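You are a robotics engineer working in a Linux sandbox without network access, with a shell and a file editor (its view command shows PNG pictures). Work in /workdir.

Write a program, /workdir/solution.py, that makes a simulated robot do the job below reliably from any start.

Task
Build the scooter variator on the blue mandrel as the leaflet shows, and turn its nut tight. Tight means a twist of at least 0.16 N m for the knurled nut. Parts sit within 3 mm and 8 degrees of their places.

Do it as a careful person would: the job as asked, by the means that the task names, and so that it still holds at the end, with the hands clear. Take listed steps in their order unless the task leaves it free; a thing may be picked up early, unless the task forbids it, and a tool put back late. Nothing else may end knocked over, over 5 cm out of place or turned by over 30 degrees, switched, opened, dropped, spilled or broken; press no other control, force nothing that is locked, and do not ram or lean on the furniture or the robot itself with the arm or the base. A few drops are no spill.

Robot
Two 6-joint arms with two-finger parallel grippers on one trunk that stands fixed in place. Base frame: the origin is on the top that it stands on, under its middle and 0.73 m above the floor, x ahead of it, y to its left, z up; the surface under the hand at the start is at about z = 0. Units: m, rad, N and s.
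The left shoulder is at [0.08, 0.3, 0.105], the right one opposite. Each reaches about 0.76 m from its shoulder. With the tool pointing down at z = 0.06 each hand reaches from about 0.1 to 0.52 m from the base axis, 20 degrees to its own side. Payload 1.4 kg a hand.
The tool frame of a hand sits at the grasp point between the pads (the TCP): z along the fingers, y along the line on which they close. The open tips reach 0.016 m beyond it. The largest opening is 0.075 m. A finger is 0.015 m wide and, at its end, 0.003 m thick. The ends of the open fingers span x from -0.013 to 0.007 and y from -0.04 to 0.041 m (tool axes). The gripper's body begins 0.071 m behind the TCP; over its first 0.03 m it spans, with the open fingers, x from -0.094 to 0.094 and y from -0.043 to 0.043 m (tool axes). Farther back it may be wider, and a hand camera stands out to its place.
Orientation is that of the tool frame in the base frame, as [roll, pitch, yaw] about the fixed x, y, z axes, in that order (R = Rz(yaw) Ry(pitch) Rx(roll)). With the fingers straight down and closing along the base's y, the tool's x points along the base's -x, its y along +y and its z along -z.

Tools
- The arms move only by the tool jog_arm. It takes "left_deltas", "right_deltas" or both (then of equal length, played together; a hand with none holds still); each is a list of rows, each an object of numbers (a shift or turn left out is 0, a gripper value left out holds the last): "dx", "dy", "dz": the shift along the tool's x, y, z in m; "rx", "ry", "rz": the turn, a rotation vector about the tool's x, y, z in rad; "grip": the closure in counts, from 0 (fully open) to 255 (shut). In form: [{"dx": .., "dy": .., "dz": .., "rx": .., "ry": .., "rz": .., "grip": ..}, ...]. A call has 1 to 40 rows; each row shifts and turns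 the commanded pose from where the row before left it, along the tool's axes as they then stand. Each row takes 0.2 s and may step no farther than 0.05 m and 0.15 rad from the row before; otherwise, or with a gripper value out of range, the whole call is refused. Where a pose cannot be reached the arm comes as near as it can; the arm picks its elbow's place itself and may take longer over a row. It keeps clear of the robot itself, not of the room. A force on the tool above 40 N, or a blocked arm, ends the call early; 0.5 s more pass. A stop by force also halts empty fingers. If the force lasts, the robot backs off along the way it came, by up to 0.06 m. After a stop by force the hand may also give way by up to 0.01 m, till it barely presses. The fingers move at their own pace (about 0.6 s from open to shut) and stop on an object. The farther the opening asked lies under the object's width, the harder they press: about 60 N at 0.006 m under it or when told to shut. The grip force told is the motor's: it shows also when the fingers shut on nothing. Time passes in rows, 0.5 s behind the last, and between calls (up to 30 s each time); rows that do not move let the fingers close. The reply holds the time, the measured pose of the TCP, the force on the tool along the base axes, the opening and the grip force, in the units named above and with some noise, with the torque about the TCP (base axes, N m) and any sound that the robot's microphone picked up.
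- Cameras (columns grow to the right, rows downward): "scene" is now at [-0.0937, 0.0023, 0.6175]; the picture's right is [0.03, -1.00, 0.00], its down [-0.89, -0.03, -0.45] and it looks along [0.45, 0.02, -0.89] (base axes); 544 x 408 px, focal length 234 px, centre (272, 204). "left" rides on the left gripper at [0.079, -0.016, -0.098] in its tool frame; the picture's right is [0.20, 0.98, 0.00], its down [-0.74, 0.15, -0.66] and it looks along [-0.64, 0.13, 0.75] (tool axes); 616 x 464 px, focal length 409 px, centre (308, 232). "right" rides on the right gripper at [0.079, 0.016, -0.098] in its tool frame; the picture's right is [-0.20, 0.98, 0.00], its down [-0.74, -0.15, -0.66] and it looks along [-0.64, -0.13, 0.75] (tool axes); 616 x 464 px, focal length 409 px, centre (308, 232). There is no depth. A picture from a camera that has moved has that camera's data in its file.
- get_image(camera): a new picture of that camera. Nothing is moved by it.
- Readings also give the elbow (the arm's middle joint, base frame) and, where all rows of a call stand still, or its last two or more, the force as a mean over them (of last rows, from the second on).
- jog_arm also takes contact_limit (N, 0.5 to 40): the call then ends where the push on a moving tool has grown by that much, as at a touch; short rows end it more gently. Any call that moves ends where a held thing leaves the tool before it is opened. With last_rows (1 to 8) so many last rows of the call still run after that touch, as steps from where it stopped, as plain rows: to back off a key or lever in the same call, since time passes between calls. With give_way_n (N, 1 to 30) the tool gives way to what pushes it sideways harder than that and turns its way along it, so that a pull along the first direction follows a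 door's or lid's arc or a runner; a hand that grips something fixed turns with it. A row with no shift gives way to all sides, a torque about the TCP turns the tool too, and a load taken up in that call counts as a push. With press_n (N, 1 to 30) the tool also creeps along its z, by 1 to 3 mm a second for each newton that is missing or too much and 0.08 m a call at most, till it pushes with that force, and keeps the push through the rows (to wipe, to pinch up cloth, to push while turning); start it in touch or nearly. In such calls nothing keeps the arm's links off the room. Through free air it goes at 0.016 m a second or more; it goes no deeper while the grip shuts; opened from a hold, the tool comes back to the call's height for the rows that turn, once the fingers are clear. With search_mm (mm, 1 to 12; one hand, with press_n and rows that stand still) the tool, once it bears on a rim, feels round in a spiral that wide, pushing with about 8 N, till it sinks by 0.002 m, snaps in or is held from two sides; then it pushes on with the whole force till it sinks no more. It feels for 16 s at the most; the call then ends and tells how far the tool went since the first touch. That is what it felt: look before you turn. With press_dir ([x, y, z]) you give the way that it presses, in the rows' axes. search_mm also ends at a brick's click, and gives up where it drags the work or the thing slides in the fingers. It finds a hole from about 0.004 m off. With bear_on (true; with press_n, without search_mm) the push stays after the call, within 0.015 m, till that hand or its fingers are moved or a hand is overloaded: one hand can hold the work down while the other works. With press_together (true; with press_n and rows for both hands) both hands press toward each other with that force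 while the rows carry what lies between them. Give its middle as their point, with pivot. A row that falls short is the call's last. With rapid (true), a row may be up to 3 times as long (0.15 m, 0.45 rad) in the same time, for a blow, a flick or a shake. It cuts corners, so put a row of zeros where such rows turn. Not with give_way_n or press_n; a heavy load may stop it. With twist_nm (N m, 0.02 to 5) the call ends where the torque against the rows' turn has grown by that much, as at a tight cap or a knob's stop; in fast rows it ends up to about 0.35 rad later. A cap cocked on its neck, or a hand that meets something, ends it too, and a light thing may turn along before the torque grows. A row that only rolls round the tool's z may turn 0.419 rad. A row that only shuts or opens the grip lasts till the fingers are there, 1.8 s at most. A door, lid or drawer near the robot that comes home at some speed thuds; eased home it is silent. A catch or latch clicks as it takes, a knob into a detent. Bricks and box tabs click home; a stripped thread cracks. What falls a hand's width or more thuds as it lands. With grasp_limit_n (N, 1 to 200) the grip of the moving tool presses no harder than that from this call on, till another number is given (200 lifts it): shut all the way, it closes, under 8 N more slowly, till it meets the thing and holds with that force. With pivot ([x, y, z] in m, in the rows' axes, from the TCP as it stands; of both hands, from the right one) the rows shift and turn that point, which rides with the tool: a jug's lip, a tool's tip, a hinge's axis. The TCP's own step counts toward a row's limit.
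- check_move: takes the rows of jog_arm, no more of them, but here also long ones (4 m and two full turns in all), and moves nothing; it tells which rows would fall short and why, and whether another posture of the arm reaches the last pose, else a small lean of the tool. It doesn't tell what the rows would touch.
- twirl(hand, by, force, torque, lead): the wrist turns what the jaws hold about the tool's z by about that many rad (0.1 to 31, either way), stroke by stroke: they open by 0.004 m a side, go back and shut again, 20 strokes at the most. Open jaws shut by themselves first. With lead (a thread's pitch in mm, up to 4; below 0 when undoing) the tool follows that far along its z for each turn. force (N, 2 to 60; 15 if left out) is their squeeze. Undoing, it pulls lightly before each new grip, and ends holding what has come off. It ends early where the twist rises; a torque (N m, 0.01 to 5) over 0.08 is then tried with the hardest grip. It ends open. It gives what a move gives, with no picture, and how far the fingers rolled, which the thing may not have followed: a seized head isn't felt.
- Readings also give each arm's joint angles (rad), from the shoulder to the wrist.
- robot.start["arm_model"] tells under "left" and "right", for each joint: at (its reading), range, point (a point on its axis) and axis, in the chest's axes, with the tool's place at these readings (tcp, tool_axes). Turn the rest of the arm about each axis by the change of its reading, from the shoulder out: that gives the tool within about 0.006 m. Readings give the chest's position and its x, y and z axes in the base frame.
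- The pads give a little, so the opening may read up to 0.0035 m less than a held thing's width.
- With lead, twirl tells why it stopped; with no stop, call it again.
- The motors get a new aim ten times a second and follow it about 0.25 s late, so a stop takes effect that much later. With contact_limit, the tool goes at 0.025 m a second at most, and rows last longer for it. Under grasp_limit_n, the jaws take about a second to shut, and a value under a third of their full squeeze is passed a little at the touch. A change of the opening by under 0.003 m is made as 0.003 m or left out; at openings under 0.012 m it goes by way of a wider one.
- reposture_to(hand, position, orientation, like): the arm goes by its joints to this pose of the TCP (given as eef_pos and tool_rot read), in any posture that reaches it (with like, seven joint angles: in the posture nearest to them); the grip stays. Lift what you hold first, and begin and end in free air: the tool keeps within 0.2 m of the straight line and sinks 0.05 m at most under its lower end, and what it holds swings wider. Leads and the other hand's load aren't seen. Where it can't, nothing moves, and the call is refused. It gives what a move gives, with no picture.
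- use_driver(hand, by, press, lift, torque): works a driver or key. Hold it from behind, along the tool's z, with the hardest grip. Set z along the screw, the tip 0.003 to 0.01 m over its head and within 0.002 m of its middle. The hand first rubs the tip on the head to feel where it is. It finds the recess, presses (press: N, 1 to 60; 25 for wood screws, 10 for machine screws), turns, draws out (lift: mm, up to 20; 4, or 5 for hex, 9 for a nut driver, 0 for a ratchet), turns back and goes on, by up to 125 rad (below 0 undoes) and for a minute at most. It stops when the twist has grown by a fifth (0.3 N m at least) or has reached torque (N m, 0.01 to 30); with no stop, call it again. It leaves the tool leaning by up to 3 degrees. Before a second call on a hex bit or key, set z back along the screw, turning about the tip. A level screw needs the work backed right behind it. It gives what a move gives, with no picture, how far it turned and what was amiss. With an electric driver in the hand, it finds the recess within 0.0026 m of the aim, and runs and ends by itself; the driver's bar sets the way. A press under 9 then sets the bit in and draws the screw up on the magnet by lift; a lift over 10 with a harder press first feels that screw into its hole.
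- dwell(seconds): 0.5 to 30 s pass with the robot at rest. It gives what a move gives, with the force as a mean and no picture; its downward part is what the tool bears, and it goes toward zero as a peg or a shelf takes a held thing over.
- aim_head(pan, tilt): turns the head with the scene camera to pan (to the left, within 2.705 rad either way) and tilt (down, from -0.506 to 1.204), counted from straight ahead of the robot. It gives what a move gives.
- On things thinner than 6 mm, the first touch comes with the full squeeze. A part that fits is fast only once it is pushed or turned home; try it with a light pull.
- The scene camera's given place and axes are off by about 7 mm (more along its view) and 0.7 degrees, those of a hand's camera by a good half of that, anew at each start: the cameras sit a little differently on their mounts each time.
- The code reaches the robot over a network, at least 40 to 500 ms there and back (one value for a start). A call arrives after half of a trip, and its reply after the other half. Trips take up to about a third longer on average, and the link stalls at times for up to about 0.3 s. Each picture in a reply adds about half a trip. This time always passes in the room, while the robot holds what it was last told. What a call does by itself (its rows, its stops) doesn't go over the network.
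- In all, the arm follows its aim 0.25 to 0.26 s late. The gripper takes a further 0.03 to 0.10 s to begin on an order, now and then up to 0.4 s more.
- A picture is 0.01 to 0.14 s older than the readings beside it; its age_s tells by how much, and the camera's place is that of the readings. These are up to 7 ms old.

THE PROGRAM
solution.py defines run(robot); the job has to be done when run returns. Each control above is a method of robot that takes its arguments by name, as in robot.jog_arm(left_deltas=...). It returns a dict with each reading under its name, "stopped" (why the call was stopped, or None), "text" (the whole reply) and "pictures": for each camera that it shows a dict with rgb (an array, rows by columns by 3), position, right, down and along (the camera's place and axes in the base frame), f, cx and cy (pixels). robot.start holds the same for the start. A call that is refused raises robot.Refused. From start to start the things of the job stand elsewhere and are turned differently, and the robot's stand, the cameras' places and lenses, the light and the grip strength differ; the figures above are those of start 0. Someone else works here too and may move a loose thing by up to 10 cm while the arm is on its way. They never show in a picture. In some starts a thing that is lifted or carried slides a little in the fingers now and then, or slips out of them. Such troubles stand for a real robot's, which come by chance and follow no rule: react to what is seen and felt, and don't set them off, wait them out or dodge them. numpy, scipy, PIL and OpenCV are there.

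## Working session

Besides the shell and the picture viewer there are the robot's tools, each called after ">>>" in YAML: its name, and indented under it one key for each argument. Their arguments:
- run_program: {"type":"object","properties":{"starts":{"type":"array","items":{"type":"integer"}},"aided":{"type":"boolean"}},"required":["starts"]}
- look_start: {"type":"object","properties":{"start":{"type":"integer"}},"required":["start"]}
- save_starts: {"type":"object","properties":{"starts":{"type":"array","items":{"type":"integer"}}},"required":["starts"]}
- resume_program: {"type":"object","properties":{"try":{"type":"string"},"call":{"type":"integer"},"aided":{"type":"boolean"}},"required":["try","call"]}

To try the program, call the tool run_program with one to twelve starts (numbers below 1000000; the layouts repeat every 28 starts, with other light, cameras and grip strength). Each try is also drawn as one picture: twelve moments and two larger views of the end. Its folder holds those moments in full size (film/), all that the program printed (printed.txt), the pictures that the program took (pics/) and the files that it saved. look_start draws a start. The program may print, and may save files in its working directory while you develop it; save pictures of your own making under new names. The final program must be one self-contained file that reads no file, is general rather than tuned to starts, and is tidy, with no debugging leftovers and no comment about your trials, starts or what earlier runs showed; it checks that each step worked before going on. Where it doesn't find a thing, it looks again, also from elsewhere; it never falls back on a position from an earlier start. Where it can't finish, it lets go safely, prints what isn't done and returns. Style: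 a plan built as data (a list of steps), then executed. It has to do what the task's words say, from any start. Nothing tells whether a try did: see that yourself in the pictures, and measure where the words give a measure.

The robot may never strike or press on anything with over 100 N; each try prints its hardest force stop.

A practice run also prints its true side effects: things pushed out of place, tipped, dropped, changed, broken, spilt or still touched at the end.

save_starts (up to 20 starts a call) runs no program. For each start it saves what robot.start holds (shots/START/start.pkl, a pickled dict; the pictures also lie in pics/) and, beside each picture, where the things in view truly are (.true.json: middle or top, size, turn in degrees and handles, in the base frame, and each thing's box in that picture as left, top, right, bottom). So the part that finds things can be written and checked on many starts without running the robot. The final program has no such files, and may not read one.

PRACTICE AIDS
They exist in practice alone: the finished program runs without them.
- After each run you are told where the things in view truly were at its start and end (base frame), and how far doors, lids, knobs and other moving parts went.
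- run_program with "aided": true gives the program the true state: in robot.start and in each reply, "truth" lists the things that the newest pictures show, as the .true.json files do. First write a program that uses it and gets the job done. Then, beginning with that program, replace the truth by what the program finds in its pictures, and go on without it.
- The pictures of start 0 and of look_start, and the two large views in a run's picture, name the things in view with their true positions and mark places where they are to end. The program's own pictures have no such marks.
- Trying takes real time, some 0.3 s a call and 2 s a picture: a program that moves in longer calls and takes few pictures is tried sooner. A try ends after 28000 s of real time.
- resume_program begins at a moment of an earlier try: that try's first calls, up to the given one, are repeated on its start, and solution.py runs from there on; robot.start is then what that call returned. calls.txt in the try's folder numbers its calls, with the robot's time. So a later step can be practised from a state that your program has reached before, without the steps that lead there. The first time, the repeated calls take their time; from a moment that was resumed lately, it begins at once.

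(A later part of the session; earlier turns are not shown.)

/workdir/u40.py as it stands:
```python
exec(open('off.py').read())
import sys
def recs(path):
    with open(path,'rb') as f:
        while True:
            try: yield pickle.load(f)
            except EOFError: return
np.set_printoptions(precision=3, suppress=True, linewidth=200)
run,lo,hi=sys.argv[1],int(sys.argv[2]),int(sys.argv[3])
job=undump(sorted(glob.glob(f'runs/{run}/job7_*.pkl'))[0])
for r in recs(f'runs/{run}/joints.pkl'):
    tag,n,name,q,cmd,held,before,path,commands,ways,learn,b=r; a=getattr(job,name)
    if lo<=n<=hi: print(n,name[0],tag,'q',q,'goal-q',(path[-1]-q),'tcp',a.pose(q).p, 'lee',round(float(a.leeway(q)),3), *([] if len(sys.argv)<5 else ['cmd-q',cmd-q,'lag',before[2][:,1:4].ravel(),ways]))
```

>>> run_program:
  starts: [204,205,206,210,212,215,216,217,198,219,223,220]

```text
start 204: the program ran to its end; ended at 1901 s after 1198 calls; force stops 0; side effects: none; picture: runs/030_start204/film.png
truly, at the start (base frame, m): blue mandrel middle [0.277, 0.092, 0.065], turned -91.0 degrees; finned fixed pulley middle [0.382, 0.243, 0.036], turned -81.0 degrees; brass shim middle [0.1, 0.088, 0.017], turned -113.0 degrees; steel boss middle [0.165, 0.114, 0.017], turned 17.0 degrees; sliding pulley middle [0.223, 0.313, 0.024], turned -45.0 degrees; orange roller middle [0.375, -0.154, 0.01], turned 45.0 degrees; orange roller middle [0.365, -0.05, 0.01], turned 155.0 degrees; orange roller middle [0.412, -0.065, 0.01], turned -53.0 degrees; orange roller middle [0.377, 0.062, 0.01], turned 89.0 degrees; orange roller middle [0.26, -0.074, 0.01], turned 30.0 degrees; orange roller middle [0.18, -0.156, 0.018], turned -37.0 degrees; gold ramp plate middle [0.099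, -0.132, 0.009], turned -99.0 degrees; white slide middle [0.122, 0.012, 0.009], turned 50.0 degrees; white slide middle [0.38, 0.102, 0.009], turned -140.0 degrees; dark spacer middle [0.112, 0.154, 0.005], turned 56.0 degrees; knurled nut middle [0.4, -0.209, 0.007], turned -179.0 degrees
truly, at the end (base frame, m): blue mandrel middle [0.277, 0.093, 0.065], turned -93.0 degrees; finned fixed pulley middle [0.277, 0.093, 0.044], turned 11.0 degrees; sliding pulley middle [0.277, 0.094, 0.078], turned -135.0 degrees; orange roller middle [0.251, 0.101, 0.077], turned 165.0 degrees; orange roller middle [0.257, 0.074, 0.077], turned -135.0 degrees; gold ramp plate middle [0.277, 0.094, 0.096], turned -15.0 degrees; white slide middle [0.252, 0.119, 0.095], turned 134.0 degrees; white slide middle [0.312, 0.103, 0.095], turned 14.0 degrees; white slide middle [0.268, 0.059, 0.095], turned -105.0 degrees; dark spacer middle [0.277, 0.093, 0.11], turned 43.0 degrees; knurled nut middle [0.277, 0.093, 0.123], turned -48.0 degrees; copper head gasket middle [0.18, -0.377, 0.018], turned -90.0 degrees; gasket rest middle [0.18, -0.325, 0.009], turned -90.0 degrees; black finned cylinder middle [0.35, -0.301, 0.034], turned -90.0 degrees; black reed valve middle [0.265, -0.74, 0.028], turned -90.0 degrees; green base gasket middle [0.18, -0.273, 0.018], turned -90.0 degrees
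put on slide 2 of 3: the slide does not go onto its post.
The variator is built and its nut is tight.

start 205: the program ran to its end; ended at 1996 s after 1173 calls; force stops 0; side effects: none; picture: runs/030_start205/film.png
truly, at the start (base frame, m): blue mandrel middle [0.348, 0.136, 0.065], turned -117.0 degrees; finned fixed pulley middle [0.371, 0.317, 0.036], turned -77.0 degrees; brass shim middle [0.241, 0.243, 0.017], turned -91.0 degrees; steel boss middle [0.395, -0.021, 0.017], turned -108.0 degrees; sliding pulley middle [0.208, 0.426, 0.024], turned -1.0 degrees; orange roller middle [0.145, 0.302, 0.01], turned 126.0 degrees; orange roller middle [0.297, 0.01, 0.008], turned 39.0 degrees; orange roller middle [0.241, 0.15, 0.01], turned -24.0 degrees; orange roller middle [0.2, 0.118, 0.01], turned 158.0 degrees; orange roller middle [0.172, -0.035, 0.01], turned -92.0 degrees; orange roller middle [0.17, 0.199, 0.01], turned 116.0 degrees; gold ramp plate middle [0.429, -0.119, 0.009], turned 107.0 degrees; white slide middle [0.157, 0.06, 0.009], turned 84.0 degrees; white slide middle [0.115, -0.047, 0.009], turned 135.0 degrees; white slide middle [0.224, 0.04, 0.009], turned -36.0 degrees; dark spacer middle [0.115, 0.147, 0.005], turned 71.0 degrees
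truly, at the end (base frame, m): blue mandrel middle [0.348, 0.136, 0.065], turned -118.0 degrees; finned fixed pulley middle [0.349, 0.136, 0.044], turned 24.0 degrees; sliding pulley middle [0.349, 0.136, 0.078], turned -122.0 degrees; orange roller middle [0.334, 0.112, 0.077], turned -122.0 degrees; orange roller middle [0.322, 0.137, 0.077], turned 0.0 degrees; gold ramp plate middle [0.348, 0.136, 0.096], turned 118.0 degrees; white slide middle [0.318, 0.155, 0.095], turned 148.0 degrees; white slide middle [0.381, 0.153, 0.095], turned 26.0 degrees; white slide middle [0.347, 0.099, 0.095], turned -91.0 degrees; dark spacer middle [0.349, 0.136, 0.11], turned 84.0 degrees; knurled nut middle [0.348, 0.136, 0.123], turned 95.0 degrees; dome nut middle [0.225, -0.462, 0.013], turned -90.0 degrees; dome nut middle [0.225, -0.415, 0.013], turned -90.0 degrees; copper head gasket middle [0.23, -0.327, 0.018], turned -90.0 degrees; pulley rest middle [0.372, 0.317, 0.022], turned -76.0 degrees; gasket rest middle [0.23, -0.275, 0.009], turned -90.0 degrees
The variator is built and its nut is tight.

start 206: the program ran to its end; ended at 1977 s after 1071 calls; force stops 0; side effects: none; picture: runs/030_start206/film.png
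truly, at the start (base frame, m): blue mandrel middle [0.289, 0.123, 0.065], turned -84.0 degrees; finned fixed pulley middle [0.373, 0.363, 0.036], turned -114.0 degrees; brass shim middle [0.364, 0.238, 0.017], turned -85.0 degrees; steel boss middle [0.039, 0.087, 0.017], turned 77.0 degrees; sliding pulley middle [0.207, 0.355, 0.024], turned -103.0 degrees; orange roller middle [0.112, -0.097, 0.01], turned 18.0 degrees; orange roller middle [0.436, -0.085, 0.01], turned -62.0 degrees; orange roller middle [0.193, -0.141, 0.01], turned -94.0 degrees; orange roller middle [0.489, -0.022, 0.01], turned -32.0 degrees; orange roller middle [0.159, 0.104, 0.01], turned -143.0 degrees; orange roller middle [0.438, 0.009, 0.01], turned -94.0 degrees; gold ramp plate middle [0.363, -0.008, 0.009], turned -7.0 degrees; white slide middle [0.444, -0.042, 0.009], turned -30.0 degrees; white slide middle [0.363, -0.102, 0.009], turned 130.0 degrees; white slide middle [0.118, -0.135, 0.009], turned 61.0 degrees; dark spacer middle [0.44, 0.18, 0.005], turned 115.0 degrees
truly, at the end (base frame, m): blue mandrel middle [0.289, 0.123, 0.065], turned -85.0 degrees; finned fixed pulley middle [0.289, 0.123, 0.044], turned -48.0 degrees; sliding pulley middle [0.289, 0.122, 0.078], turned 107.0 degrees; orange roller middle [0.262, 0.128, 0.077], turned -12.0 degrees; gold ramp plate middle [0.289, 0.123, 0.096], turned -14.0 degrees; white slide middle [0.281, 0.087, 0.095], turned -103.0 degrees; white slide middle [0.324, 0.133, 0.095], turned 15.0 degrees; white slide middle [0.263, 0.147, 0.095], turned 136.0 degrees; dark spacer middle [0.289, 0.122, 0.11], turned 99.0 degrees; knurled nut middle [0.289, 0.123, 0.123], turned 65.0 degrees; dome nut middle [0.225, -0.415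, 0.013], turned -90.0 degrees; copper head gasket middle [0.23, -0.327, 0.018], turned -90.0 degrees; pulley rest middle [0.374, 0.363, 0.022], turned -115.0 degrees; gasket rest middle [0.23, -0.275, 0.009], turned -90.0 degrees; green base gasket middle [0.23, -0.223, 0.018], turned -90.0 degrees; black finned cylinder middle [0.4, -0.251, 0.034], turned -90.0 degrees
put in roller 1 of 6: the roller is not in its place.
put in roller 6 of 6: the roller is not seen in its seat.
The variator is built and its nut is tight.

start 210: the program ran to its end; ended at 1688 s after 1011 calls; force stops 0; side effects: none; picture: runs/030_start210/film.png
truly, at the start (base frame, m): blue mandrel middle [0.305, 0.108, 0.065], turned -96.0 degrees; finned fixed pulley middle [0.416, 0.332, 0.036], turned -66.0 degrees; steel boss middle [0.464, 0.005, 0.017], turned 114.0 degrees; sliding pulley middle [0.211, 0.356, 0.024], turned 157.0 degrees; orange roller middle [0.371, -0.112, 0.01], turned 110.0 degrees; orange roller middle [0.156, 0.143, 0.01], turned 72.0 degrees; orange roller middle [0.347, -0.053, 0.01], turned -114.0 degrees; orange roller middle [0.156, 0.098, 0.01], turned 172.0 degrees; orange roller middle [0.483, -0.177, 0.01], turned 150.0 degrees; gold ramp plate middle [0.444, 0.082, 0.009], turned 89.0 degrees; white slide middle [0.108, -0.04, 0.009], turned -111.0 degrees; white slide middle [0.399, 0.197, 0.009], turned -105.0 degrees; dark spacer middle [0.138, 0.041, 0.005], turned -103.0 degrees; knurled nut middle [0.474, -0.105, 0.007], turned -63.0 degrees; black finned cylinder middle [0.4, -0.251, 0.034], turned -90.0 degrees; pulley rest middle [0.416, 0.332, 0.022], turned -66.0 degrees
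truly, at the end (base frame, m): blue mandrel middle [0.305, 0.108, 0.065], turned -96.0 degrees; finned fixed pulley middle [0.305, 0.108, 0.044], turned -83.0 degrees; sliding pulley middle [0.305, 0.109, 0.078], turned 52.0 degrees; orange roller middle [0.278, 0.113, 0.077], turned 173.0 degrees; gold ramp plate middle [0.304, 0.108, 0.096], turned 172.0 degrees; white slide middle [0.333, 0.086, 0.095], turned -38.0 degrees; white slide middle [0.31, 0.145, 0.095], turned 82.0 degrees; white slide middle [0.271, 0.095, 0.095], turned -160.0 degrees; dark spacer middle [0.305, 0.108, 0.11], turned -62.0 degrees; knurled nut middle [0.305, 0.108, 0.123], turned -19.0 degrees; dome nut middle [0.225, -0.462, 0.013], turned -90.0 degrees; dome nut middle [0.225, -0.415, 0.013], turned -90.0 degrees; copper head gasket middle [0.23, -0.327, 0.018], turned -90.0 degrees; black reed valve middle [0.315, -0.69, 0.028], turned -90.0 degrees; reed valve rest middle [0.315, -0.69, 0.015], turned -90.0 degrees; gasket rest middle [0.23, -0.275, 0.009], turned -90.0 degrees
The variator is built and its nut is tight.

start 212: the program ran to its end; ended at 2301 s after 1380 calls; force stops 0; side effects: none; picture: runs/030_start212/film.png
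truly, at the start (base frame, m): blue mandrel middle [0.33, 0.054, 0.065], turned -93.0 degrees; finned fixed pulley middle [0.45, 0.226, 0.036], turned -74.0 degrees; brass shim middle [0.199, 0.119, 0.017], turned -91.0 degrees; steel boss middle [0.098, -0.14, 0.017], turned 68.0 degrees; sliding pulley middle [0.217, 0.277, 0.024], turned -132.0 degrees; orange roller middle [0.485, -0.279, 0.01], turned -24.0 degrees; orange roller middle [0.084, 0.096, 0.01], turned -24.0 degrees; orange roller middle [0.461, -0.086, 0.01], turned -131.0 degrees; orange roller middle [0.461, -0.01, 0.01], turned 117.0 degrees; orange roller middle [0.105, -0.029, 0.01], turned -89.0 degrees; orange roller middle [0.235, -0.036, 0.01], turned -160.0 degrees; gold ramp plate middle [0.354, -0.195, 0.009], turned -83.0 degrees; white slide middle [0.156, -0.132, 0.009], turned 179.0 degrees; white slide middle [0.239, 0.029, 0.009], turned 71.0 degrees; white slide middle [0.428, 0.033, 0.009], turned -135.0 degrees; dark spacer middle [0.366, 0.195, 0.005], turned -5.0 degrees
truly, at the end (base frame, m): blue mandrel middle [0.33, 0.055, 0.065], turned -93.0 degrees; finned fixed pulley middle [0.33, 0.054, 0.044], turned -122.0 degrees; sliding pulley middle [0.331, 0.055, 0.078], turned -131.0 degrees; orange roller middle [0.304, 0.06, 0.077], turned -10.0 degrees; gold ramp plate middle [0.33, 0.055, 0.096], turned -12.0 degrees; white slide middle [0.323, 0.019, 0.095], turned -102.0 degrees; white slide middle [0.304, 0.079, 0.095], turned 139.0 degrees; white slide middle [0.365, 0.066, 0.095], turned 17.0 degrees; dark spacer middle [0.33, 0.054, 0.11], turned -26.0 degrees; knurled nut middle [0.33, 0.055, 0.123], turned 139.0 degrees; copper head gasket middle [0.23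, -0.427, 0.018], turned -90.0 degrees; gasket rest middle [0.23, -0.375, 0.009], turned -90.0 degrees; green base gasket middle [0.23, -0.323, 0.018], turned -90.0 degrees; black finned cylinder middle [0.4, -0.351, 0.034], turned -90.0 degrees; black reed valve middle [0.315, -0.79, 0.028], turned -90.0 degrees; reed valve rest middle [0.315, -0.79, 0.015], turned -90.0 degrees
put on the boss: something is in the way at the boss.
put on the sliding pulley: the sliding pulley is not in its place.
put in roller 4 of 6: something is in the way at the roller.
put in roller 4 of 6: the roller is held askew.
put on slide 1 of 3: the slide is held askew.
The variator is built and its nut is tight.

start 215: the program ran to its end; ended at 1699 s after 1040 calls; force stops 0; side effects: none; picture: runs/030_start215/film.png
truly, at the start (base frame, m): blue mandrel middle [0.344, 0.148, 0.065], turned -99.0 degrees; finned fixed pulley middle [0.376, 0.298, 0.036], turned -79.0 degrees; brass shim middle [0.175, 0.126, 0.017], turned -60.0 degrees; steel boss middle [0.098, -0.104, 0.017], turned -140.0 degrees; sliding pulley middle [0.209, 0.397, 0.024], turned 134.0 degrees; orange roller middle [0.102, -0.045, 0.01], turned -17.0 degrees; orange roller middle [0.097, 0.167, 0.01], turned -83.0 degrees; orange roller middle [0.493, -0.038, 0.01], turned 59.0 degrees; orange roller middle [0.358, -0.172, 0.01], turned 9.0 degrees; orange roller middle [0.488, 0.162, 0.01], turned 119.0 degrees; orange roller middle [0.494, 0.018, 0.01], turned -10.0 degrees; gold ramp plate middle [0.387, -0.006, 0.009], turned 52.0 degrees; white slide middle [0.186, -0.054, 0.009], turned 145.0 degrees; white slide middle [0.303, -0.187, 0.009], turned -71.0 degrees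; white slide middle [0.429, -0.112, 0.009], turned -49.0 degrees; dark spacer middle [0.488, 0.104, 0.005], turned 16.0 degrees
truly, at the end (base frame, m): blue mandrel middle [0.344, 0.148, 0.065], turned -99.0 degrees; finned fixed pulley middle [0.344, 0.148, 0.044], turned 24.0 degrees; sliding pulley middle [0.344, 0.148, 0.078], turned 124.0 degrees; orange roller middle [0.318, 0.146, 0.077], turned -176.0 degrees; gold ramp plate middle [0.344, 0.149, 0.096], turned 5.0 degrees; white slide middle [0.312, 0.163, 0.095], turned 155.0 degrees; white slide middle [0.347, 0.111, 0.095], turned -88.0 degrees; dark spacer middle [0.344, 0.148, 0.11], turned 41.0 degrees; knurled nut middle [0.344, 0.148, 0.123], turned -74.0 degrees; dome nut middle [0.225, -0.462, 0.013], turned -90.0 degrees; dome nut middle [0.225, -0.415, 0.013], turned -90.0 degrees; copper head gasket middle [0.23, -0.327, 0.018], turned -90.0 degrees; pulley rest middle [0.376, 0.298, 0.022], turned -79.0 degrees; gasket rest middle [0.23, -0.275, 0.009], turned -90.0 degrees; green base gasket middle [0.23, -0.223, 0.018], turned -90.0 degrees; black finned cylinder middle [0.4, -0.251, 0.034], turned -90.0 degrees
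start the nut: the left arm stopped: out of reach.
The left arm keeps its aim: it found no way there; nothing moved
The variator is built and its nut is tight.

start 216: the program ran to its end; ended at 1849 s after 1077 calls; force stops 0; side effects: none; picture: runs/030_start216/film.png
truly, at the start (base frame, m): blue mandrel middle [0.343, 0.136, 0.065], turned 45.0 degrees; finned fixed pulley middle [0.412, 0.314, 0.036], turned -86.0 degrees; steel boss middle [0.491, 0.169, 0.017], turned 155.0 degrees; sliding pulley middle [0.214, 0.36, 0.024], turned -9.0 degrees; orange roller middle [0.144, -0.1, 0.01], turned -48.0 degrees; orange roller middle [0.138, 0.1, 0.01], turned -115.0 degrees; orange roller middle [0.088, -0.065, 0.01], turned 75.0 degrees; orange roller middle [0.155, 0.138, 0.01], turned -15.0 degrees; gold ramp plate middle [0.378, -0.043, 0.009], turned -69.0 degrees; white slide middle [0.292, -0.14, 0.009], turned -90.0 degrees; white slide middle [0.461, 0.223, 0.009], turned 94.0 degrees; white slide middle [0.254, -0.159, 0.009], turned -79.0 degrees; dark spacer middle [0.455, 0.102, 0.005], turned -107.0 degrees; knurled nut middle [0.397, -0.163, 0.007], turned -99.0 degrees; black finned cylinder middle [0.4, -0.251, 0.034], turned -90.0 degrees; pulley rest middle [0.412, 0.314, 0.022], turned -86.0 degrees
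truly, at the end (base frame, m): blue mandrel middle [0.344, 0.136, 0.065], turned 45.0 degrees; finned fixed pulley middle [0.343, 0.136, 0.044], turned 24.0 degrees; sliding pulley middle [0.344, 0.136, 0.078], turned -118.0 degrees; orange roller middle [0.316, 0.135, 0.077], turned -177.0 degrees; orange roller middle [0.331, 0.111, 0.077], turned 61.0 degrees; gold ramp plate middle [0.343, 0.136, 0.096], turned 2.0 degrees; white slide middle [0.345, 0.101, 0.095], turned -88.0 degrees; white slide middle [0.312, 0.153, 0.095], turned 153.0 degrees; dark spacer middle [0.344, 0.136, 0.11], turned -165.0 degrees; knurled nut middle [0.344, 0.136, 0.123], turned 32.0 degrees; dome nut middle [0.225, -0.462, 0.013], turned -90.0 degrees; dome nut middle [0.225, -0.415, 0.013], turned -90.0 degrees; copper head gasket middle [0.23, -0.327, 0.018], turned -90.0 degrees; black reed valve middle [0.315, -0.69, 0.028], turned -90.0 degrees; reed valve rest middle [0.315, -0.69, 0.015], turned -90.0 degrees; gasket rest middle [0.23, -0.275, 0.009], turned -90.0 degrees
truly, parts that move: door lever turns from 0 (shut) to 40 (open) degrees: -0 at the start, -0 to -0 on the way, -0 at the end
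put on the spacer: something is in the way at the spacer.
The variator is built and its nut is tight.

start 217: the program ran to its end; ended at 2021 s after 1172 calls; force stops 0; side effects: none; picture: runs/030_start217/film.png
truly, at the start (base frame, m): blue mandrel middle [0.373, 0.038, 0.065], turned -179.0 degrees; finned fixed pulley middle [0.443, 0.215, 0.036], turned -105.0 degrees; brass shim middle [0.197, 0.096, 0.017], turned -105.0 degrees; steel boss middle [0.132, 0.06, 0.017], turned -111.0 degrees; sliding pulley middle [0.195, 0.267, 0.024], turned -8.0 degrees; orange roller middle [0.086, -0.046, 0.01], turned 108.0 degrees; orange roller middle [0.458, 0.069, 0.01], turned 32.0 degrees; orange roller middle [0.426, -0.179, 0.01], turned 121.0 degrees; orange roller middle [0.301, -0.295, 0.01], turned -44.0 degrees; orange roller middle [0.246, 0.085, 0.01], turned -87.0 degrees; orange roller middle [0.336, -0.222, 0.01], turned -48.0 degrees; gold ramp plate middle [0.429, -0.079, 0.009], turned -91.0 degrees; white slide middle [0.341, -0.161, 0.009], turned 80.0 degrees; white slide middle [0.235, 0.03, 0.009], turned -155.0 degrees; dark spacer middle [0.482, -0.191, 0.005], turned -21.0 degrees; knurled nut middle [0.151, -0.098, 0.007], turned -86.0 degrees
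truly, at the end (base frame, m): blue mandrel middle [0.373, 0.038, 0.065], turned -179.0 degrees; finned fixed pulley middle [0.373, 0.038, 0.044], turned -120.0 degrees; sliding pulley middle [0.372, 0.038, 0.078], turned -7.0 degrees; orange roller middle [0.383, 0.013, 0.077], turned 113.0 degrees; orange roller middle [0.345, 0.042, 0.077], turned -8.0 degrees; orange roller middle [0.356, 0.016, 0.077], turned -127.0 degrees; gold ramp plate middle [0.373, 0.038, 0.096], turned -127.0 degrees; white slide middle [0.368, 0.002, 0.095], turned -97.0 degrees; white slide middle [0.405, 0.052, 0.095], turned 22.0 degrees; white slide middle [0.343, 0.06, 0.095], turned 143.0 degrees; dark spacer middle [0.373, 0.038, 0.11], turned -16.0 degrees; knurled nut middle [0.373, 0.038, 0.123], turned -9.0 degrees; copper head gasket middle [0.23, -0.427, 0.018], turned -90.0 degrees; gasket rest middle [0.23, -0.375, 0.009], turned -90.0 degrees; green base gasket middle [0.23, -0.323, 0.018], turned -90.0 degrees; black finned cylinder middle [0.4, -0.351, 0.034], turned -90.0 degrees
put on the boss: the left arm stopped: stopped in row 8 (left hand): the held thing left the tool; the commanded pose is now the measured one.
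put on the ramp plate: the left arm stopped: stopped in row 5 (left hand): the held thing left the tool; the commanded pose is now the measured one.
The variator is built and its nut is tight.

start 198: the program ran to its end; ended at 1759 s after 1153 calls; force stops 0; side effects: none; picture: runs/030_start198/film.png
truly, at the start (base frame, m): blue mandrel middle [0.325, 0.345, 0.065], turned -90.0 degrees; finned fixed pulley middle [0.422, 0.502, 0.036], turned -90.0 degrees; sliding pulley middle [0.129, 0.553, 0.024], turned 116.0 degrees; orange roller middle [0.315, 0.246, 0.01], turned 178.0 degrees; orange roller middle [0.176, 0.202, 0.01], turned 170.0 degrees; orange roller middle [0.41, 0.407, 0.01], turned 93.0 degrees; orange roller middle [0.149, 0.246, 0.01], turned 169.0 degrees; orange roller middle [0.444, 0.339, 0.01], turned 51.0 degrees; orange roller middle [0.532, 0.04, 0.01], turned -15.0 degrees; gold ramp plate middle [0.456, 0.237, 0.009], turned 82.0 degrees; white slide middle [0.172, 0.168, 0.009], turned -68.0 degrees; white slide middle [0.378, 0.143, 0.009], turned -144.0 degrees; dark spacer middle [0.351, 0.206, 0.005], turned -153.0 degrees; knurled nut middle [0.369, 0.076, 0.007], turned 66.0 degrees; silver cylinder head middle [0.425, -0.465, 0.017], turned -90.0 degrees; dome nut middle [0.225, -0.262, 0.013], turned -90.0 degrees
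truly, at the end (base frame, m): blue mandrel middle [0.325, 0.345, 0.065], turned -90.0 degrees; finned fixed pulley middle [0.325, 0.345, 0.044], turned 1.0 degrees; sliding pulley middle [0.325, 0.345, 0.078], turned 43.0 degrees; orange roller middle [0.304, 0.327, 0.077], turned -138.0 degrees; orange roller middle [0.331, 0.319, 0.077], turned -78.0 degrees; gold ramp plate middle [0.324, 0.346, 0.096], turned 42.0 degrees; white slide middle [0.335, 0.38, 0.095], turned 72.0 degrees; white slide middle [0.349, 0.318, 0.095], turned -49.0 degrees; white slide middle [0.289, 0.337, 0.095], turned -167.0 degrees; dark spacer middle [0.325, 0.346, 0.11], turned -128.0 degrees; knurled nut middle [0.325, 0.345, 0.123], turned 142.0 degrees; shim rest middle [0.219, 0.41, 0.008], turned -84.0 degrees; pulley rest middle [0.422, 0.502, 0.022], turned -90.0 degrees; dome nut middle [0.225, -0.262, 0.013], turned -90.0 degrees; dome nut middle [0.225, -0.215, 0.013], turned -90.0 degrees
truly, parts that move: door lever turns from 0 (shut) to 40 (open) degrees: -0 at the start, -0 to -0 on the way, -0 at the end
put in roller 3 of 6: the roller has been moved.
put in roller 4 of 6: the roller is not seen in its seat.
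put in roller 5 of 6: something is in the way at the roller.
The variator is built and its nut is tight.

start 219: the program ran to its end; ended at 1780 s after 1155 calls; force stops 0; side effects: none; picture: runs/030_start219/film.png
truly, at the start (base frame, m): blue mandrel middle [0.331, 0.041, 0.065], turned -101.0 degrees; finned fixed pulley middle [0.425, 0.196, 0.036], turned -91.0 degrees; brass shim middle [0.229, 0.073, 0.017], turned -98.0 degrees; steel boss middle [0.452, 0.311, 0.017], turned 161.0 degrees; sliding pulley middle [0.214, 0.242, 0.024], turned -32.0 degrees; orange roller middle [0.305, -0.311, 0.01], turned 176.0 degrees; orange roller middle [0.228, -0.014, 0.01], turned 91.0 degrees; orange roller middle [0.11, 0.104, 0.01], turned -83.0 degrees; orange roller middle [0.473, -0.016, 0.01], turned -75.0 degrees; orange roller middle [0.177, -0.07, 0.01], turned -73.0 degrees; gold ramp plate middle [0.362, -0.109, 0.009], turned 39.0 degrees; white slide middle [0.163, -0.21, 0.009], turned 167.0 degrees; white slide middle [0.455, -0.145, 0.009], turned -168.0 degrees; dark spacer middle [0.466, 0.082, 0.005], turned 156.0 degrees; knurled nut middle [0.335, 0.151, 0.007], turned -105.0 degrees; black finned cylinder middle [0.4, -0.351, 0.034], turned -90.0 degrees
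truly, at the end (base frame, m): blue mandrel middle [0.33, 0.041, 0.065], turned -102.0 degrees; finned fixed pulley middle [0.33, 0.041, 0.044], turned 11.0 degrees; sliding pulley middle [0.331, 0.041, 0.078], turned -12.0 degrees; orange roller middle [0.313, 0.021, 0.077], turned -133.0 degrees; orange roller middle [0.304, 0.047, 0.077], turned -12.0 degrees; gold ramp plate middle [0.33, 0.041, 0.096], turned -12.0 degrees; white slide middle [0.304, 0.065, 0.095], turned 137.0 degrees; white slide middle [0.323, 0.005, 0.095], turned -102.0 degrees; dark spacer middle [0.331, 0.041, 0.11], turned 172.0 degrees; knurled nut middle [0.33, 0.041, 0.123], turned -103.0 degrees; copper head gasket middle [0.23, -0.427, 0.018], turned -90.0 degrees; gasket rest middle [0.23, -0.375, 0.009], turned -90.0 degrees; green base gasket middle [0.23, -0.323, 0.018], turned -90.0 degrees; black finned cylinder middle [0.4, -0.351, 0.034], turned -90.0 degrees; spark plug rest middle [0.225, -0.74, 0.008], turned -90.0 degrees; black reed valve middle [0.315, -0.79, 0.028], turned -90.0 degrees
The variator is built and its nut is tight.

start 223: the program ran to its end; ended at 2858 s after 1680 calls; force stops 0; side effects: none; picture: runs/030_start223/film.png
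truly, at the start (base frame, m): blue mandrel middle [0.379, -0.003, 0.065], turned 113.0 degrees; finned fixed pulley middle [0.418, 0.226, 0.036], turned -103.0 degrees; brass shim middle [0.171, 0.117, 0.017], turned -81.0 degrees; steel boss middle [0.129, 0.019, 0.017], turned 150.0 degrees; sliding pulley middle [0.26, 0.259, 0.024], turned -6.0 degrees; orange roller middle [0.223, -0.113, 0.018], turned -23.0 degrees; orange roller middle [0.166, -0.092, 0.01], turned -82.0 degrees; orange roller middle [0.33, -0.313, 0.01], turned -101.0 degrees; orange roller middle [0.129, -0.249, 0.01], turned 65.0 degrees; orange roller middle [0.478, -0.043, 0.01], turned -117.0 degrees; orange roller middle [0.389, -0.111, 0.01], turned -24.0 degrees; gold ramp plate middle [0.395, -0.18, 0.009], turned -88.0 degrees; white slide middle [0.181, -0.014, 0.009], turned -56.0 degrees; white slide middle [0.061, -0.135, 0.009], turned 107.0 degrees; white slide middle [0.474, -0.13, 0.009], turned -112.0 degrees; dark spacer middle [0.262, 0.005, 0.005], turned -98.0 degrees
truly, at the end (base frame, m): blue mandrel middle [0.379, -0.003, 0.065], turned 113.0 degrees; finned fixed pulley middle [0.379, -0.004, 0.044], turned 12.0 degrees; sliding pulley middle [0.379, -0.003, 0.078], turned 78.0 degrees; orange roller middle [0.353, -0.011, 0.077], turned 20.0 degrees; orange roller middle [0.359, 0.015, 0.077], turned 138.0 degrees; orange roller middle [0.373, -0.03, 0.077], turned 78.0 degrees; gold ramp plate middle [0.379, -0.003, 0.096], turned -42.0 degrees; white slide middle [0.414, -0.011, 0.095], turned -12.0 degrees; white slide middle [0.355, -0.03, 0.095], turned -133.0 degrees; white slide middle [0.368, 0.031, 0.095], turned 108.0 degrees; dark spacer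 middle [0.379, -0.003, 0.11], turned -88.0 degrees; knurled nut middle [0.379, -0.003, 0.123], turned -158.0 degrees; copper head gasket middle [0.23, -0.427, 0.018], turned -90.0 degrees; gasket rest middle [0.23, -0.375, 0.009], turned -90.0 degrees; green base gasket middle [0.23, -0.323, 0.018], turned -90.0 degrees; black finned cylinder middle [0.4, -0.351, 0.034], turned -90.0 degrees
put on the sliding pulley: the left arm stopped: stopped in row 5 (left hand): the held thing left the tool; the commanded pose is now the measured one.
put in roller 2 of 6: something is in the way at the roller.
put on slide 2 of 3: the left arm stopped: out of reach.
put on slide 3 of 3: the slide does not go onto its post.
The variator is built and its nut is tight.

start 220: the program ran to its end; ended at 1932 s after 1094 calls; force stops 0; side effects: none; picture: runs/030_start220/film.png
truly, at the start (base frame, m): blue mandrel middle [0.334, 0.146, 0.065], turned -95.0 degrees; finned fixed pulley middle [0.441, 0.313, 0.036], turned -114.0 degrees; brass shim middle [0.229, 0.175, 0.017], turned -113.0 degrees; steel boss middle [0.456, 0.103, 0.017], turned 87.0 degrees; sliding pulley middle [0.189, 0.411, 0.024], turned -23.0 degrees; orange roller middle [0.144, 0.14, 0.01], turned -154.0 degrees; orange roller middle [0.342, -0.154, 0.01], turned 10.0 degrees; orange roller middle [0.116, 0.05, 0.01], turned 116.0 degrees; orange roller middle [0.244, 0.308, 0.01], turned 139.0 degrees; orange roller middle [0.127, -0.134, 0.01], turned 14.0 degrees; orange roller middle [0.192, 0.107, 0.01], turned 116.0 degrees; gold ramp plate middle [0.367, -0.078, 0.009], turned -106.0 degrees; white slide middle [0.511, -0.119, 0.009], turned 32.0 degrees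; white slide middle [0.497, 0.146, 0.009], turned 128.0 degrees; white slide middle [0.088, -0.049, 0.009], turned 177.0 degrees; dark spacer middle [0.478, 0.038, 0.005], turned 129.0 degrees
truly, at the end (base frame, m): blue mandrel middle [0.334, 0.146, 0.065], turned -95.0 degrees; finned fixed pulley middle [0.334, 0.146, 0.044], turned -37.0 degrees; sliding pulley middle [0.333, 0.146, 0.078], turned -174.0 degrees; orange roller middle [0.306, 0.143, 0.077], turned -174.0 degrees; orange roller middle [0.323, 0.121, 0.077], turned 65.0 degrees; gold ramp plate middle [0.334, 0.146, 0.096], turned -54.0 degrees; white slide middle [0.304, 0.124, 0.095], turned -144.0 degrees; white slide middle [0.33, 0.182, 0.095], turned 96.0 degrees; white slide middle [0.367, 0.131, 0.095], turned -24.0 degrees; dark spacer middle [0.334, 0.146, 0.11], turned 100.0 degrees; knurled nut middle [0.334, 0.146, 0.123], turned 118.0 degrees; dome nut middle [0.225, -0.462, 0.013], turned -90.0 degrees; dome nut middle [0.225, -0.415, 0.013], turned -90.0 degrees; copper head gasket middle [0.23, -0.327, 0.018], turned -90.0 degrees; gasket rest middle [0.23, -0.275, 0.009], turned -90.0 degrees; silver cylinder head middle [0.425, -0.665, 0.017], turned -90.0 degrees
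put in roller 5 of 6: the roller is not seen in its seat.
The variator is built and its nut is tight.
```

```bash
cd /workdir; for k in 212 216 198 223; do grep -B3 "TROUBLE something is in the way" runs/030_start$k/notes.txt | cut -c1-150; done; python - <<'EOF'
import glob,cv2,numpy as np
ims=[]
for k in (204,205,206,210,212,215,216,217,198,219,223,220):
    f=sorted(glob.glob(f'/workdir/runs/030_start{k}/pics/*_left.png'),key=lambda s:int(s.split('/')[-1].split('_')[0]))[-1]
    im=cv2.imread(f)[20:380,110:510]; im=cv2.resize(im,None,fx=.8,fy=.8,interpolation=cv2.INTER_AREA); cv2.putText(im,str(k),(3,14),0,.5,(0,255,255)); ims.append(im)
cv2.imwrite('/workdir/v/m.png',np.vstack([np.hstack(ims[i:i+4]) for i in (0,4,8)]))
EOF
```

```text
[282 391] part boss 0.5 349 [ 0.9  3.9  1.1 -2.  -0.1  0. ]
[283 394] at grip [ 1.1 -1.9 -1.1  2.4  3.5  3. ]
[289 404] at grip [-4.5  0.6 -1.1  4.2  7.4 -2.3]
[289 404] TROUBLE something is in the way at the boss
--
[636 913] part roller 0.61 110 [ 0.8 -0.8  1.2  0.1 -0.2  2.7]
[637 915] at grip [ 2.6 -0.1  4.9 -0.5 -7.6  2.8]
[643 925] at grip [ 2.3  5.6 -2.6  4.   0.9  1.8]
[643 925] TROUBLE something is in the way at the roller
[817 1252] part spacer 0.66 357 [-0.  -0.2 -0.1  0.1  0.2  0. ]
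[818 1254] at grip [-0.6 -0.5 -3.5  6.1  8.8 -1.3]
[824 1263] at grip [-3.8  1.5 -5.9  7.  12.1 -0.9]
[824 1263] TROUBLE something is in the way at the spacer
[622 817] part roller 0.66 94 [ 0.9  0.8 -0.9  0.2  0.3  1.8]
[623 818] at grip [ 1.  -1.4  2.1 -1.4 -2.4  2.3]
[629 827] at grip [-4.4  1.4  2.1 -1.2 -2.1 -2.7]
[629 827] TROUBLE something is in the way at the roller
[534 785] part roller 0.45 50 [ 2.5  0.4 -2.8 -0.1  0.  -1.4]
[535 788] at grip [ 0.9 -0.7 -6.8 -0.4 -1.9 -5.4]
[541 798] at grip [ 2.9  0.5 -5.8  7.  -9.8 11. ]
[541 798] TROUBLE something is in the way at the roller
```

View /workdir/v/m.png

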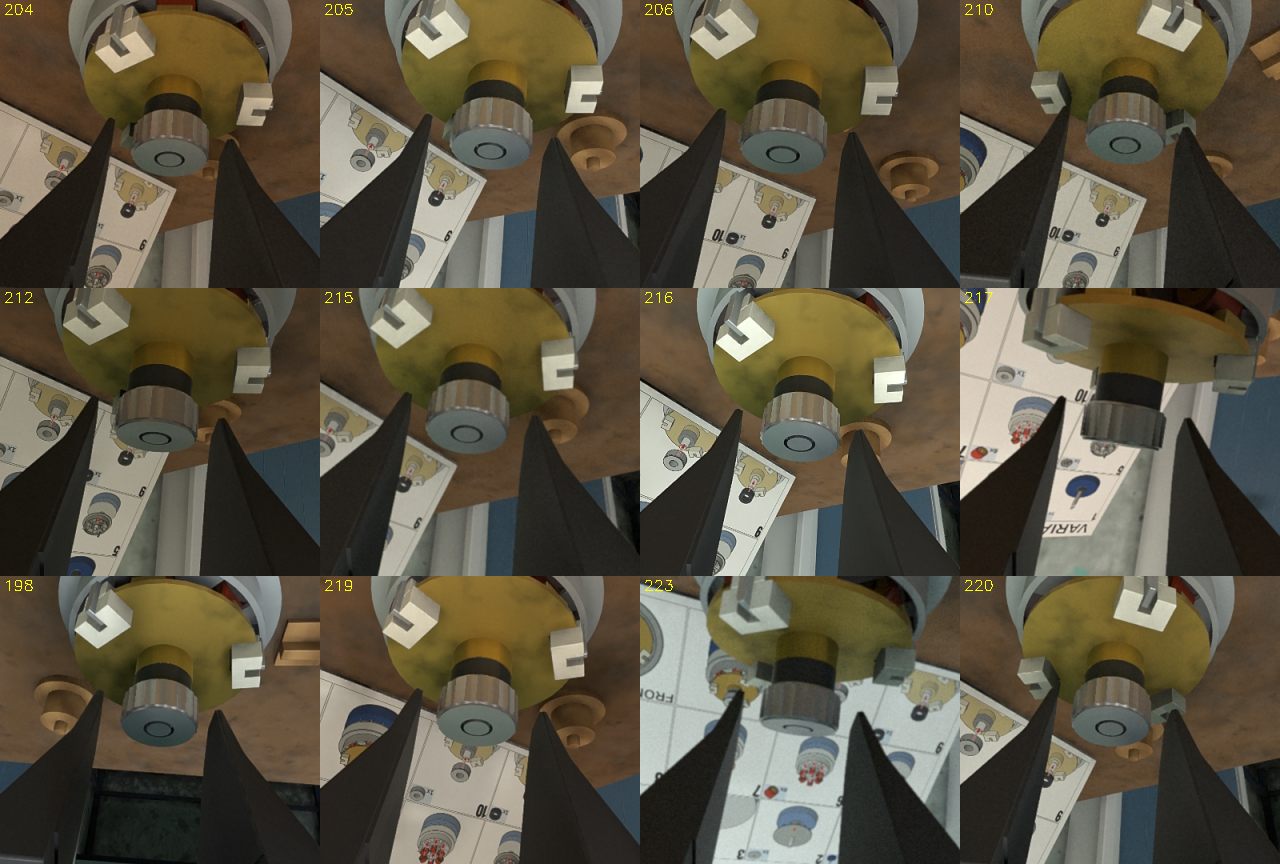

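```bash
cd /workdir; for a in "212 283 289" "212 637 643" "216 818 824" "198 623 629" "223 535 541"; do set -- $a; echo "-- $a"; timeout 100 python u40.py 030_start$1 $2 $3 1 | sed 's/ l settle//; s/lee.*cmd-q/cmd-q/; s/lag.*\] \[/[/' | awk 'NR==1{print} NR>1{sub(/ q \[[^]]*\]/,""); print}' | cut -c1-200; done
```

```text
-- 212 283 289
283 l go_straight q [ 1.475  0.261  2.025  0.133  1.559 -0.042] goal-q [-0.003  0.01  -0.01   0.002 -0.003  0.002] tcp [ 0.096 -0.134  0.035] cmd-q [-0.003  0.027  0.006 -0.023 -0.019 -0.012] [ 0.  1.
284 goal-q [-0.004  0.005 -0.002 -0.001 -0.001 -0.001] tcp [ 0.094 -0.135  0.035] cmd-q [-0.004  0.022  0.014 -0.026 -0.001 -0.002] [ 0.  1.  1. -1.  0.  0.]
285 goal-q [-0.006  0.001  0.001 -0.002 -0.004 -0.006] tcp [ 0.095 -0.135  0.036] cmd-q [ 0.003 -0.003 -0.    -0.004  0.014  0.006] [1. 0. 0. 0. 1. 1.]
286 goal-q [-0.004  0.005 -0.01   0.001 -0.007 -0.004] tcp [ 0.098 -0.133  0.032] cmd-q [ 0.004  0.022  0.006 -0.024  0.01   0.007] [ 1.  1.  1. -1.  1.  1.]
288 goal-q [ 0.004  0.009 -0.01   0.003  0.001  0.004] tcp [ 0.101 -0.133  0.033] cmd-q [ 0.011  0.027  0.005 -0.021  0.018  0.015] [ 1.  1.  1. -1.  1.  1.]
289 goal-q [ 0.003  0.01  -0.009  0.003 -0.001  0.005] tcp [ 0.101 -0.136  0.035] cmd-q [ 0.011  0.029  0.005 -0.022  0.015  0.016] [ 1.  1.  1. -1.  1.  1.]
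-- 212 637 643
637 l go_straight q [ 0.65   0.828  1.058  0.942  1.445 -0.428] goal-q [-0.001  0.001 -0.021  0.013  0.004 -0.   ] tcp [ 0.454 -0.006  0.021] cmd-q [ 0.006  0.026 -0.012 -0.007  0.02   0.01 ] [ 1.  1.
638 goal-q [ 0.001  0.002 -0.016  0.009  0.002  0.003] tcp [ 0.456 -0.005  0.022] cmd-q [ 0.008  0.027 -0.008 -0.012  0.018  0.013] [ 1.  1.  1. -1.  1.  1.]
639 goal-q [ 0.004 -0.002  0.015 -0.012  0.004  0.002] tcp [ 0.459 -0.005  0.028] cmd-q [ 0.004  0.023  0.022 -0.031  0.004  0.001] [ 0.  1.  1. -1.  0.  0.]
640 goal-q [ 0.008  0.01  -0.027  0.009  0.003  0.009] tcp [ 0.456 -0.001  0.023] cmd-q [ 0.015  0.035 -0.019 -0.011  0.019  0.019] [ 1.  1.  1. -1.  1.  1.]
642 goal-q [-0.005 -0.003  0.017 -0.008  0.    -0.004] tcp [ 0.455 -0.012  0.029] cmd-q [ 0.003  0.023  0.025 -0.027  0.017  0.007] [ 1.  1.  1. -1.  1.  1.]
643 goal-q [-0.006 -0.003  0.016 -0.008 -0.    -0.004] tcp [ 0.455 -0.012  0.028] cmd-q [ 0.002  0.022  0.024 -0.028  0.016  0.007] [ 1.  1.  1. -1.  1.  1.]
-- 216 818 824
818 l go_straight q [ 0.493  0.639  1.359  0.93   1.439 -0.734] goal-q [ 0.002  0.012 -0.006  0.004  0.001  0.001] tcp [0.454 0.105 0.022] cmd-q [ 0.002  0.029  0.01  -0.012  0.001  0.012] [ 0.  1.  1
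819 goal-q [-0.001  0.002  0.004 -0.003  0.001  0.001] tcp [0.454 0.104 0.021] cmd-q [-0.001  0.019  0.021 -0.02   0.001 -0.001] [ 0.  1.  1. -1.  0.  0.]
820 goal-q [-0.001  0.004 -0.019  0.003 -0.    -0.   ] tcp [0.449 0.107 0.016] cmd-q [-0.     0.022 -0.002 -0.013 -0.001 -0.001] [ 0.  1.  1. -1.  0.  0.]
821 goal-q [ 0.     0.012 -0.032  0.008 -0.001  0.   ] tcp [0.448 0.108 0.016] cmd-q [ 0.     0.029 -0.017 -0.008 -0.001 -0.001] [ 0.  1.  1. -1.  0.  0.]
823 goal-q [ 0.001  0.005  0.001 -0.003  0.001  0.001] tcp [0.458 0.102 0.024] cmd-q [ 0.001  0.024  0.016 -0.019  0.001 -0.001] [ 0.  1.  1. -1.  0.  0.]
824 goal-q [-0.     0.006  0.001 -0.008 -0.002 -0.001] tcp [0.457 0.103 0.025] cmd-q [-0.     0.026  0.016 -0.024 -0.002 -0.003] [ 0.  1.  1. -1.  0.  0.]
-- 198 623 629
623 l go_straight q [-0.191  0.636  1.4    1.126  1.548  0.711] goal-q [ 0.003 -0.001 -0.007  0.006 -0.002  0.005] tcp [0.444 0.342 0.022] cmd-q [-0.005  0.026  0.007 -0.015  0.015  0.014] [-1.  1.  1
624 goal-q [ 0.005  0.007 -0.014 -0.    -0.     0.006] tcp [0.441 0.342 0.024] cmd-q [ 0.007  0.034  0.    -0.021  0.017  0.015] [ 1.  1.  1. -1.  1.  1.]
625 goal-q [ 0.006  0.01  -0.015  0.005  0.001  0.009] tcp [0.442 0.343 0.025] cmd-q [ 0.009  0.037 -0.002 -0.015  0.018  0.019] [ 1.  1.  1. -1.  1.  1.]
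626 goal-q [ 0.008 -0.    -0.004  0.004 -0.003  0.006] tcp [0.448 0.343 0.023] cmd-q [ 0.011  0.028  0.008 -0.016  0.014  0.017] [ 1.  1.  1. -1.  1.  1.]
628 goal-q [-0.    -0.003  0.001 -0.001  0.001  0.   ] tcp [0.448 0.339 0.024] cmd-q [ 0.003  0.025  0.012 -0.021  0.018  0.012] [ 1.  1.  1. -1.  1.  1.]
629 goal-q [-0.001 -0.02   0.02  -0.006 -0.002 -0.002] tcp [0.449 0.339 0.022] cmd-q [ 0.003  0.008  0.032 -0.026  0.015  0.009] [ 1.  1.  1. -1.  1.  1.]
-- 223 535 541
535 l go_straight q [1.122 0.732 1.189 1.155 1.679 0.994] goal-q [-0.     0.007  0.015 -0.024  0.001 -0.006] tcp [ 0.23  -0.115  0.029] cmd-q [-0.008  0.036  0.019 -0.042  0.001 -0.02 ] [-1.  1.  1. -
536 goal-q [-0.002  0.009  0.012 -0.022  0.002 -0.001] tcp [ 0.228 -0.115  0.029] cmd-q [-0.003  0.038  0.016 -0.039  0.002 -0.001] [ 0.  1.  1. -1.  0.  0.]
537 goal-q [-0.005  0.009  0.011 -0.02   0.003 -0.004] tcp [ 0.228 -0.116  0.029] cmd-q [ 0.002  0.039  0.016 -0.038  0.019  0.01 ] [ 1.  1.  1. -1.  1.  1.]
538 goal-q [-0.004  0.018  0.021 -0.037  0.006 -0.003] tcp [ 0.228 -0.116  0.029] cmd-q [ 0.003  0.048  0.027 -0.056  0.022  0.011] [ 1.  1.  1. -1.  1.  1.]
540 goal-q [-0.001  0.028  0.027 -0.038  0.015  0.002] tcp [ 0.228 -0.116  0.029] cmd-q [ 0.005  0.06   0.034 -0.058  0.032  0.016] [ 1.  1.  1. -1.  1.  1.]
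541 goal-q [-0.002  0.034  0.032 -0.038  0.019  0.003] tcp [ 0.228 -0.116  0.028] cmd-q [ 0.004  0.067  0.04  -0.059  0.036  0.018] [ 1.  1.  1. -1.  1.  1.]
```

```bash
cd /workdir; for k in 215 223; do grep -B4 -A3 "TROUBLE.*out of reach" runs/030_start$k/notes.txt | cut -c1-170; grep "out of reach" runs/030_start$k/texts.txt | cut -c1-260; done; for k in 204 223; do grep -B32 "TROUBLE the slide does not" runs/030_start$k/notes.txt | grep "sink\|plan\|TROUBLE" | cut -c1-140; done; grep -B3 "held askew" runs/030_start212/notes.txt | cut -c1-150
```

```text
[841 1224] seated spacer 0.62 297 [-0.2 -0.3 -0.1  0.4 -0.1 -0.4]
[842 1227] ===== 20 start the nut
[848 1227] plan nut 1 0.25 0.0 [ 0.3 -0.6  2.6  1.   1.2 -1.3] [0.5 0.1 1.7 1.1 1.8 0.6]
[855 1238] part nut 0.59 375 [-2.1 -2.5 -1.4 -0.3  0.9  0. ]
[857 1240] TROUBLE the left arm stopped: out of reach
[894 1245] plan nut 3 0.75 0.0 [ 0.5 -0.5  2.6  1.1  1.4 -1.8] [0.4 0.2 1.5 1.3 1.7 0.5]
[901 1261] part nut 0.57 375 [-0.   1.2  1.  -0.3 -0.2  0. ]
[902 1263] at grip [ 0.4  0.7  0.2  0.7 -1.2 -0.1]
856 1239.3 jog_arm  ||  ["left hand out of reach, approached as far as the arm can: row 3 (row 3: the arm would meet the robot's body; short by 0.008 m and 0.017 rad)"]
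[1079 1672]   yaw ramp plate 0.54 [-0.3]
[1079 1672] seated slide 0.47 66 [ 0.3  0.2  0.3  2.  -2.6 -2.6]
[1080 1676] ===== 17 put on slide 2 of 3
[1091 1676] stage slide left 94 0.44 0.0 [  61.  -138.8    0.4] [294.1 149.2  25.3]
[1097 1692] TROUBLE the left arm stopped: out of reach
[1121 1718] stage slide right 12 0.18 0.0 [  61.  -138.8    0.4] [150.6   5.8  25.3]
[1127 1733] part slide 0.62 192 [ 1.2  1.8 -0.3  0.2  0.  -0.2]
[1128 1735] at grip [ 0.1 -0.2  0.7 -2.4  0.1  2.2]
1096 1691.4 jog_arm  ||  ['left hand out of reach, approached as far as the arm can: row 1 (row 1: the arm would meet the other arm; short by 0.009 m and 0.035 rad)']
[839 1146] sink 10 [-0.4  0.7  0.4  0.1  1.5  1.1] [2.2, -0.1, 4.1]
[841 1150] sink 0 [-0.5  2.2  4.2  4.1  0.1  4. ] [3.0, -1.1, 8.0]
[843 1153] sink 0 [  0.1  -0.5  10.4 -15.2  -8.   -1.8] [4.0, -4.9, 14.2]
[845 1157] sink 0 [  1.2  -1.8  10.3 -20.4 -11.6   3.3] [6.5, -2.9, 14.2]
[847 1160] sink 0 [ -0.5  -2.2   9.7 -16.1  -0.6   1.8] [1.9, -4.9, 12.1]
[862 1181] sink 10 [-0.2  0.7  3.2 -1.4  0.5  0.7] [5.7, -5.4, 5.2]
[868 1189] sink 10 [-0.5  0.5  3.2 -1.5  1.2 -1.5] [4.7, -5.2, 5.6]
[869 1190] TROUBLE the slide does not go onto its post
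[1302 2008] sink 10 [-0.9  0.1 -2.8  6.2 -1.3 -1.3] [0.6, 1.1, 3.6]
[1304 2012] sink 0 [  0.3  -0.3   9.8  -6.4 -14.2   3.2] [6.7, -6.5, 10.6]
[1306 2016] sink 0 [ -0.4  -0.4  10.3 -15.7 -19.8  -0.3] [9.3, -5.4, 7.2]
[1308 2019] sink 0 [ -0.9   0.1  10.6 -12.4 -17.3   0.5] [8.3, -5.4, 7.0]
[1310 2022] sink 0 [ -0.6   1.   10.6 -13.6 -17.2  -1.4] [9.7, -4.9, 7.4]
[1317 2035] sink 10 [-0.5  1.2  1.8 -2.  -1.   1. ] [11.0, -6.1, 5.2]
[1319 2038] sink 0 [ -0.9  -0.8  10.4 -13.4 -16.6   2.8] [8.9, -5.4, 6.5]
[1321 2042] sink 0 [ -1.2   0.1  10.7  -9.2 -17.   -0.2] [6.3, -3.9, 10.6]
[1323 2045] sink 0 [-0.4 -0.   9.3 -1.9 -4.6  2.5] [4.9, -3.7, 12.9]
[1325 2048] sink 0 [ -0.2   0.3  10.8 -12.  -13.    1.2] [9.6, -5.8, 6.9]
[1326 2050] TROUBLE the slide does not go onto its post
[726 1048] at grip [ 0.  -1.2  0.6 -3.2 -1.3  2.7]
[727 1049] gap 13.9 15.0
[729 1051] hold roller 0.62 49 [ 5.   0.2 -7.2  1.   0.  -0.4]
[729 1051] TROUBLE the roller is held askew
--
[1053 1562] at grip [-0.3 -0.4  0.4 -1.4 -2.  -2.9]
[1054 1563] gap 18.0 19.0
[1056 1565] hold slide 0.57 146 [-0.4  0.1  2.1  1.  -0.5  0.7]
[1056 1565] TROUBLE the slide is held askew
```

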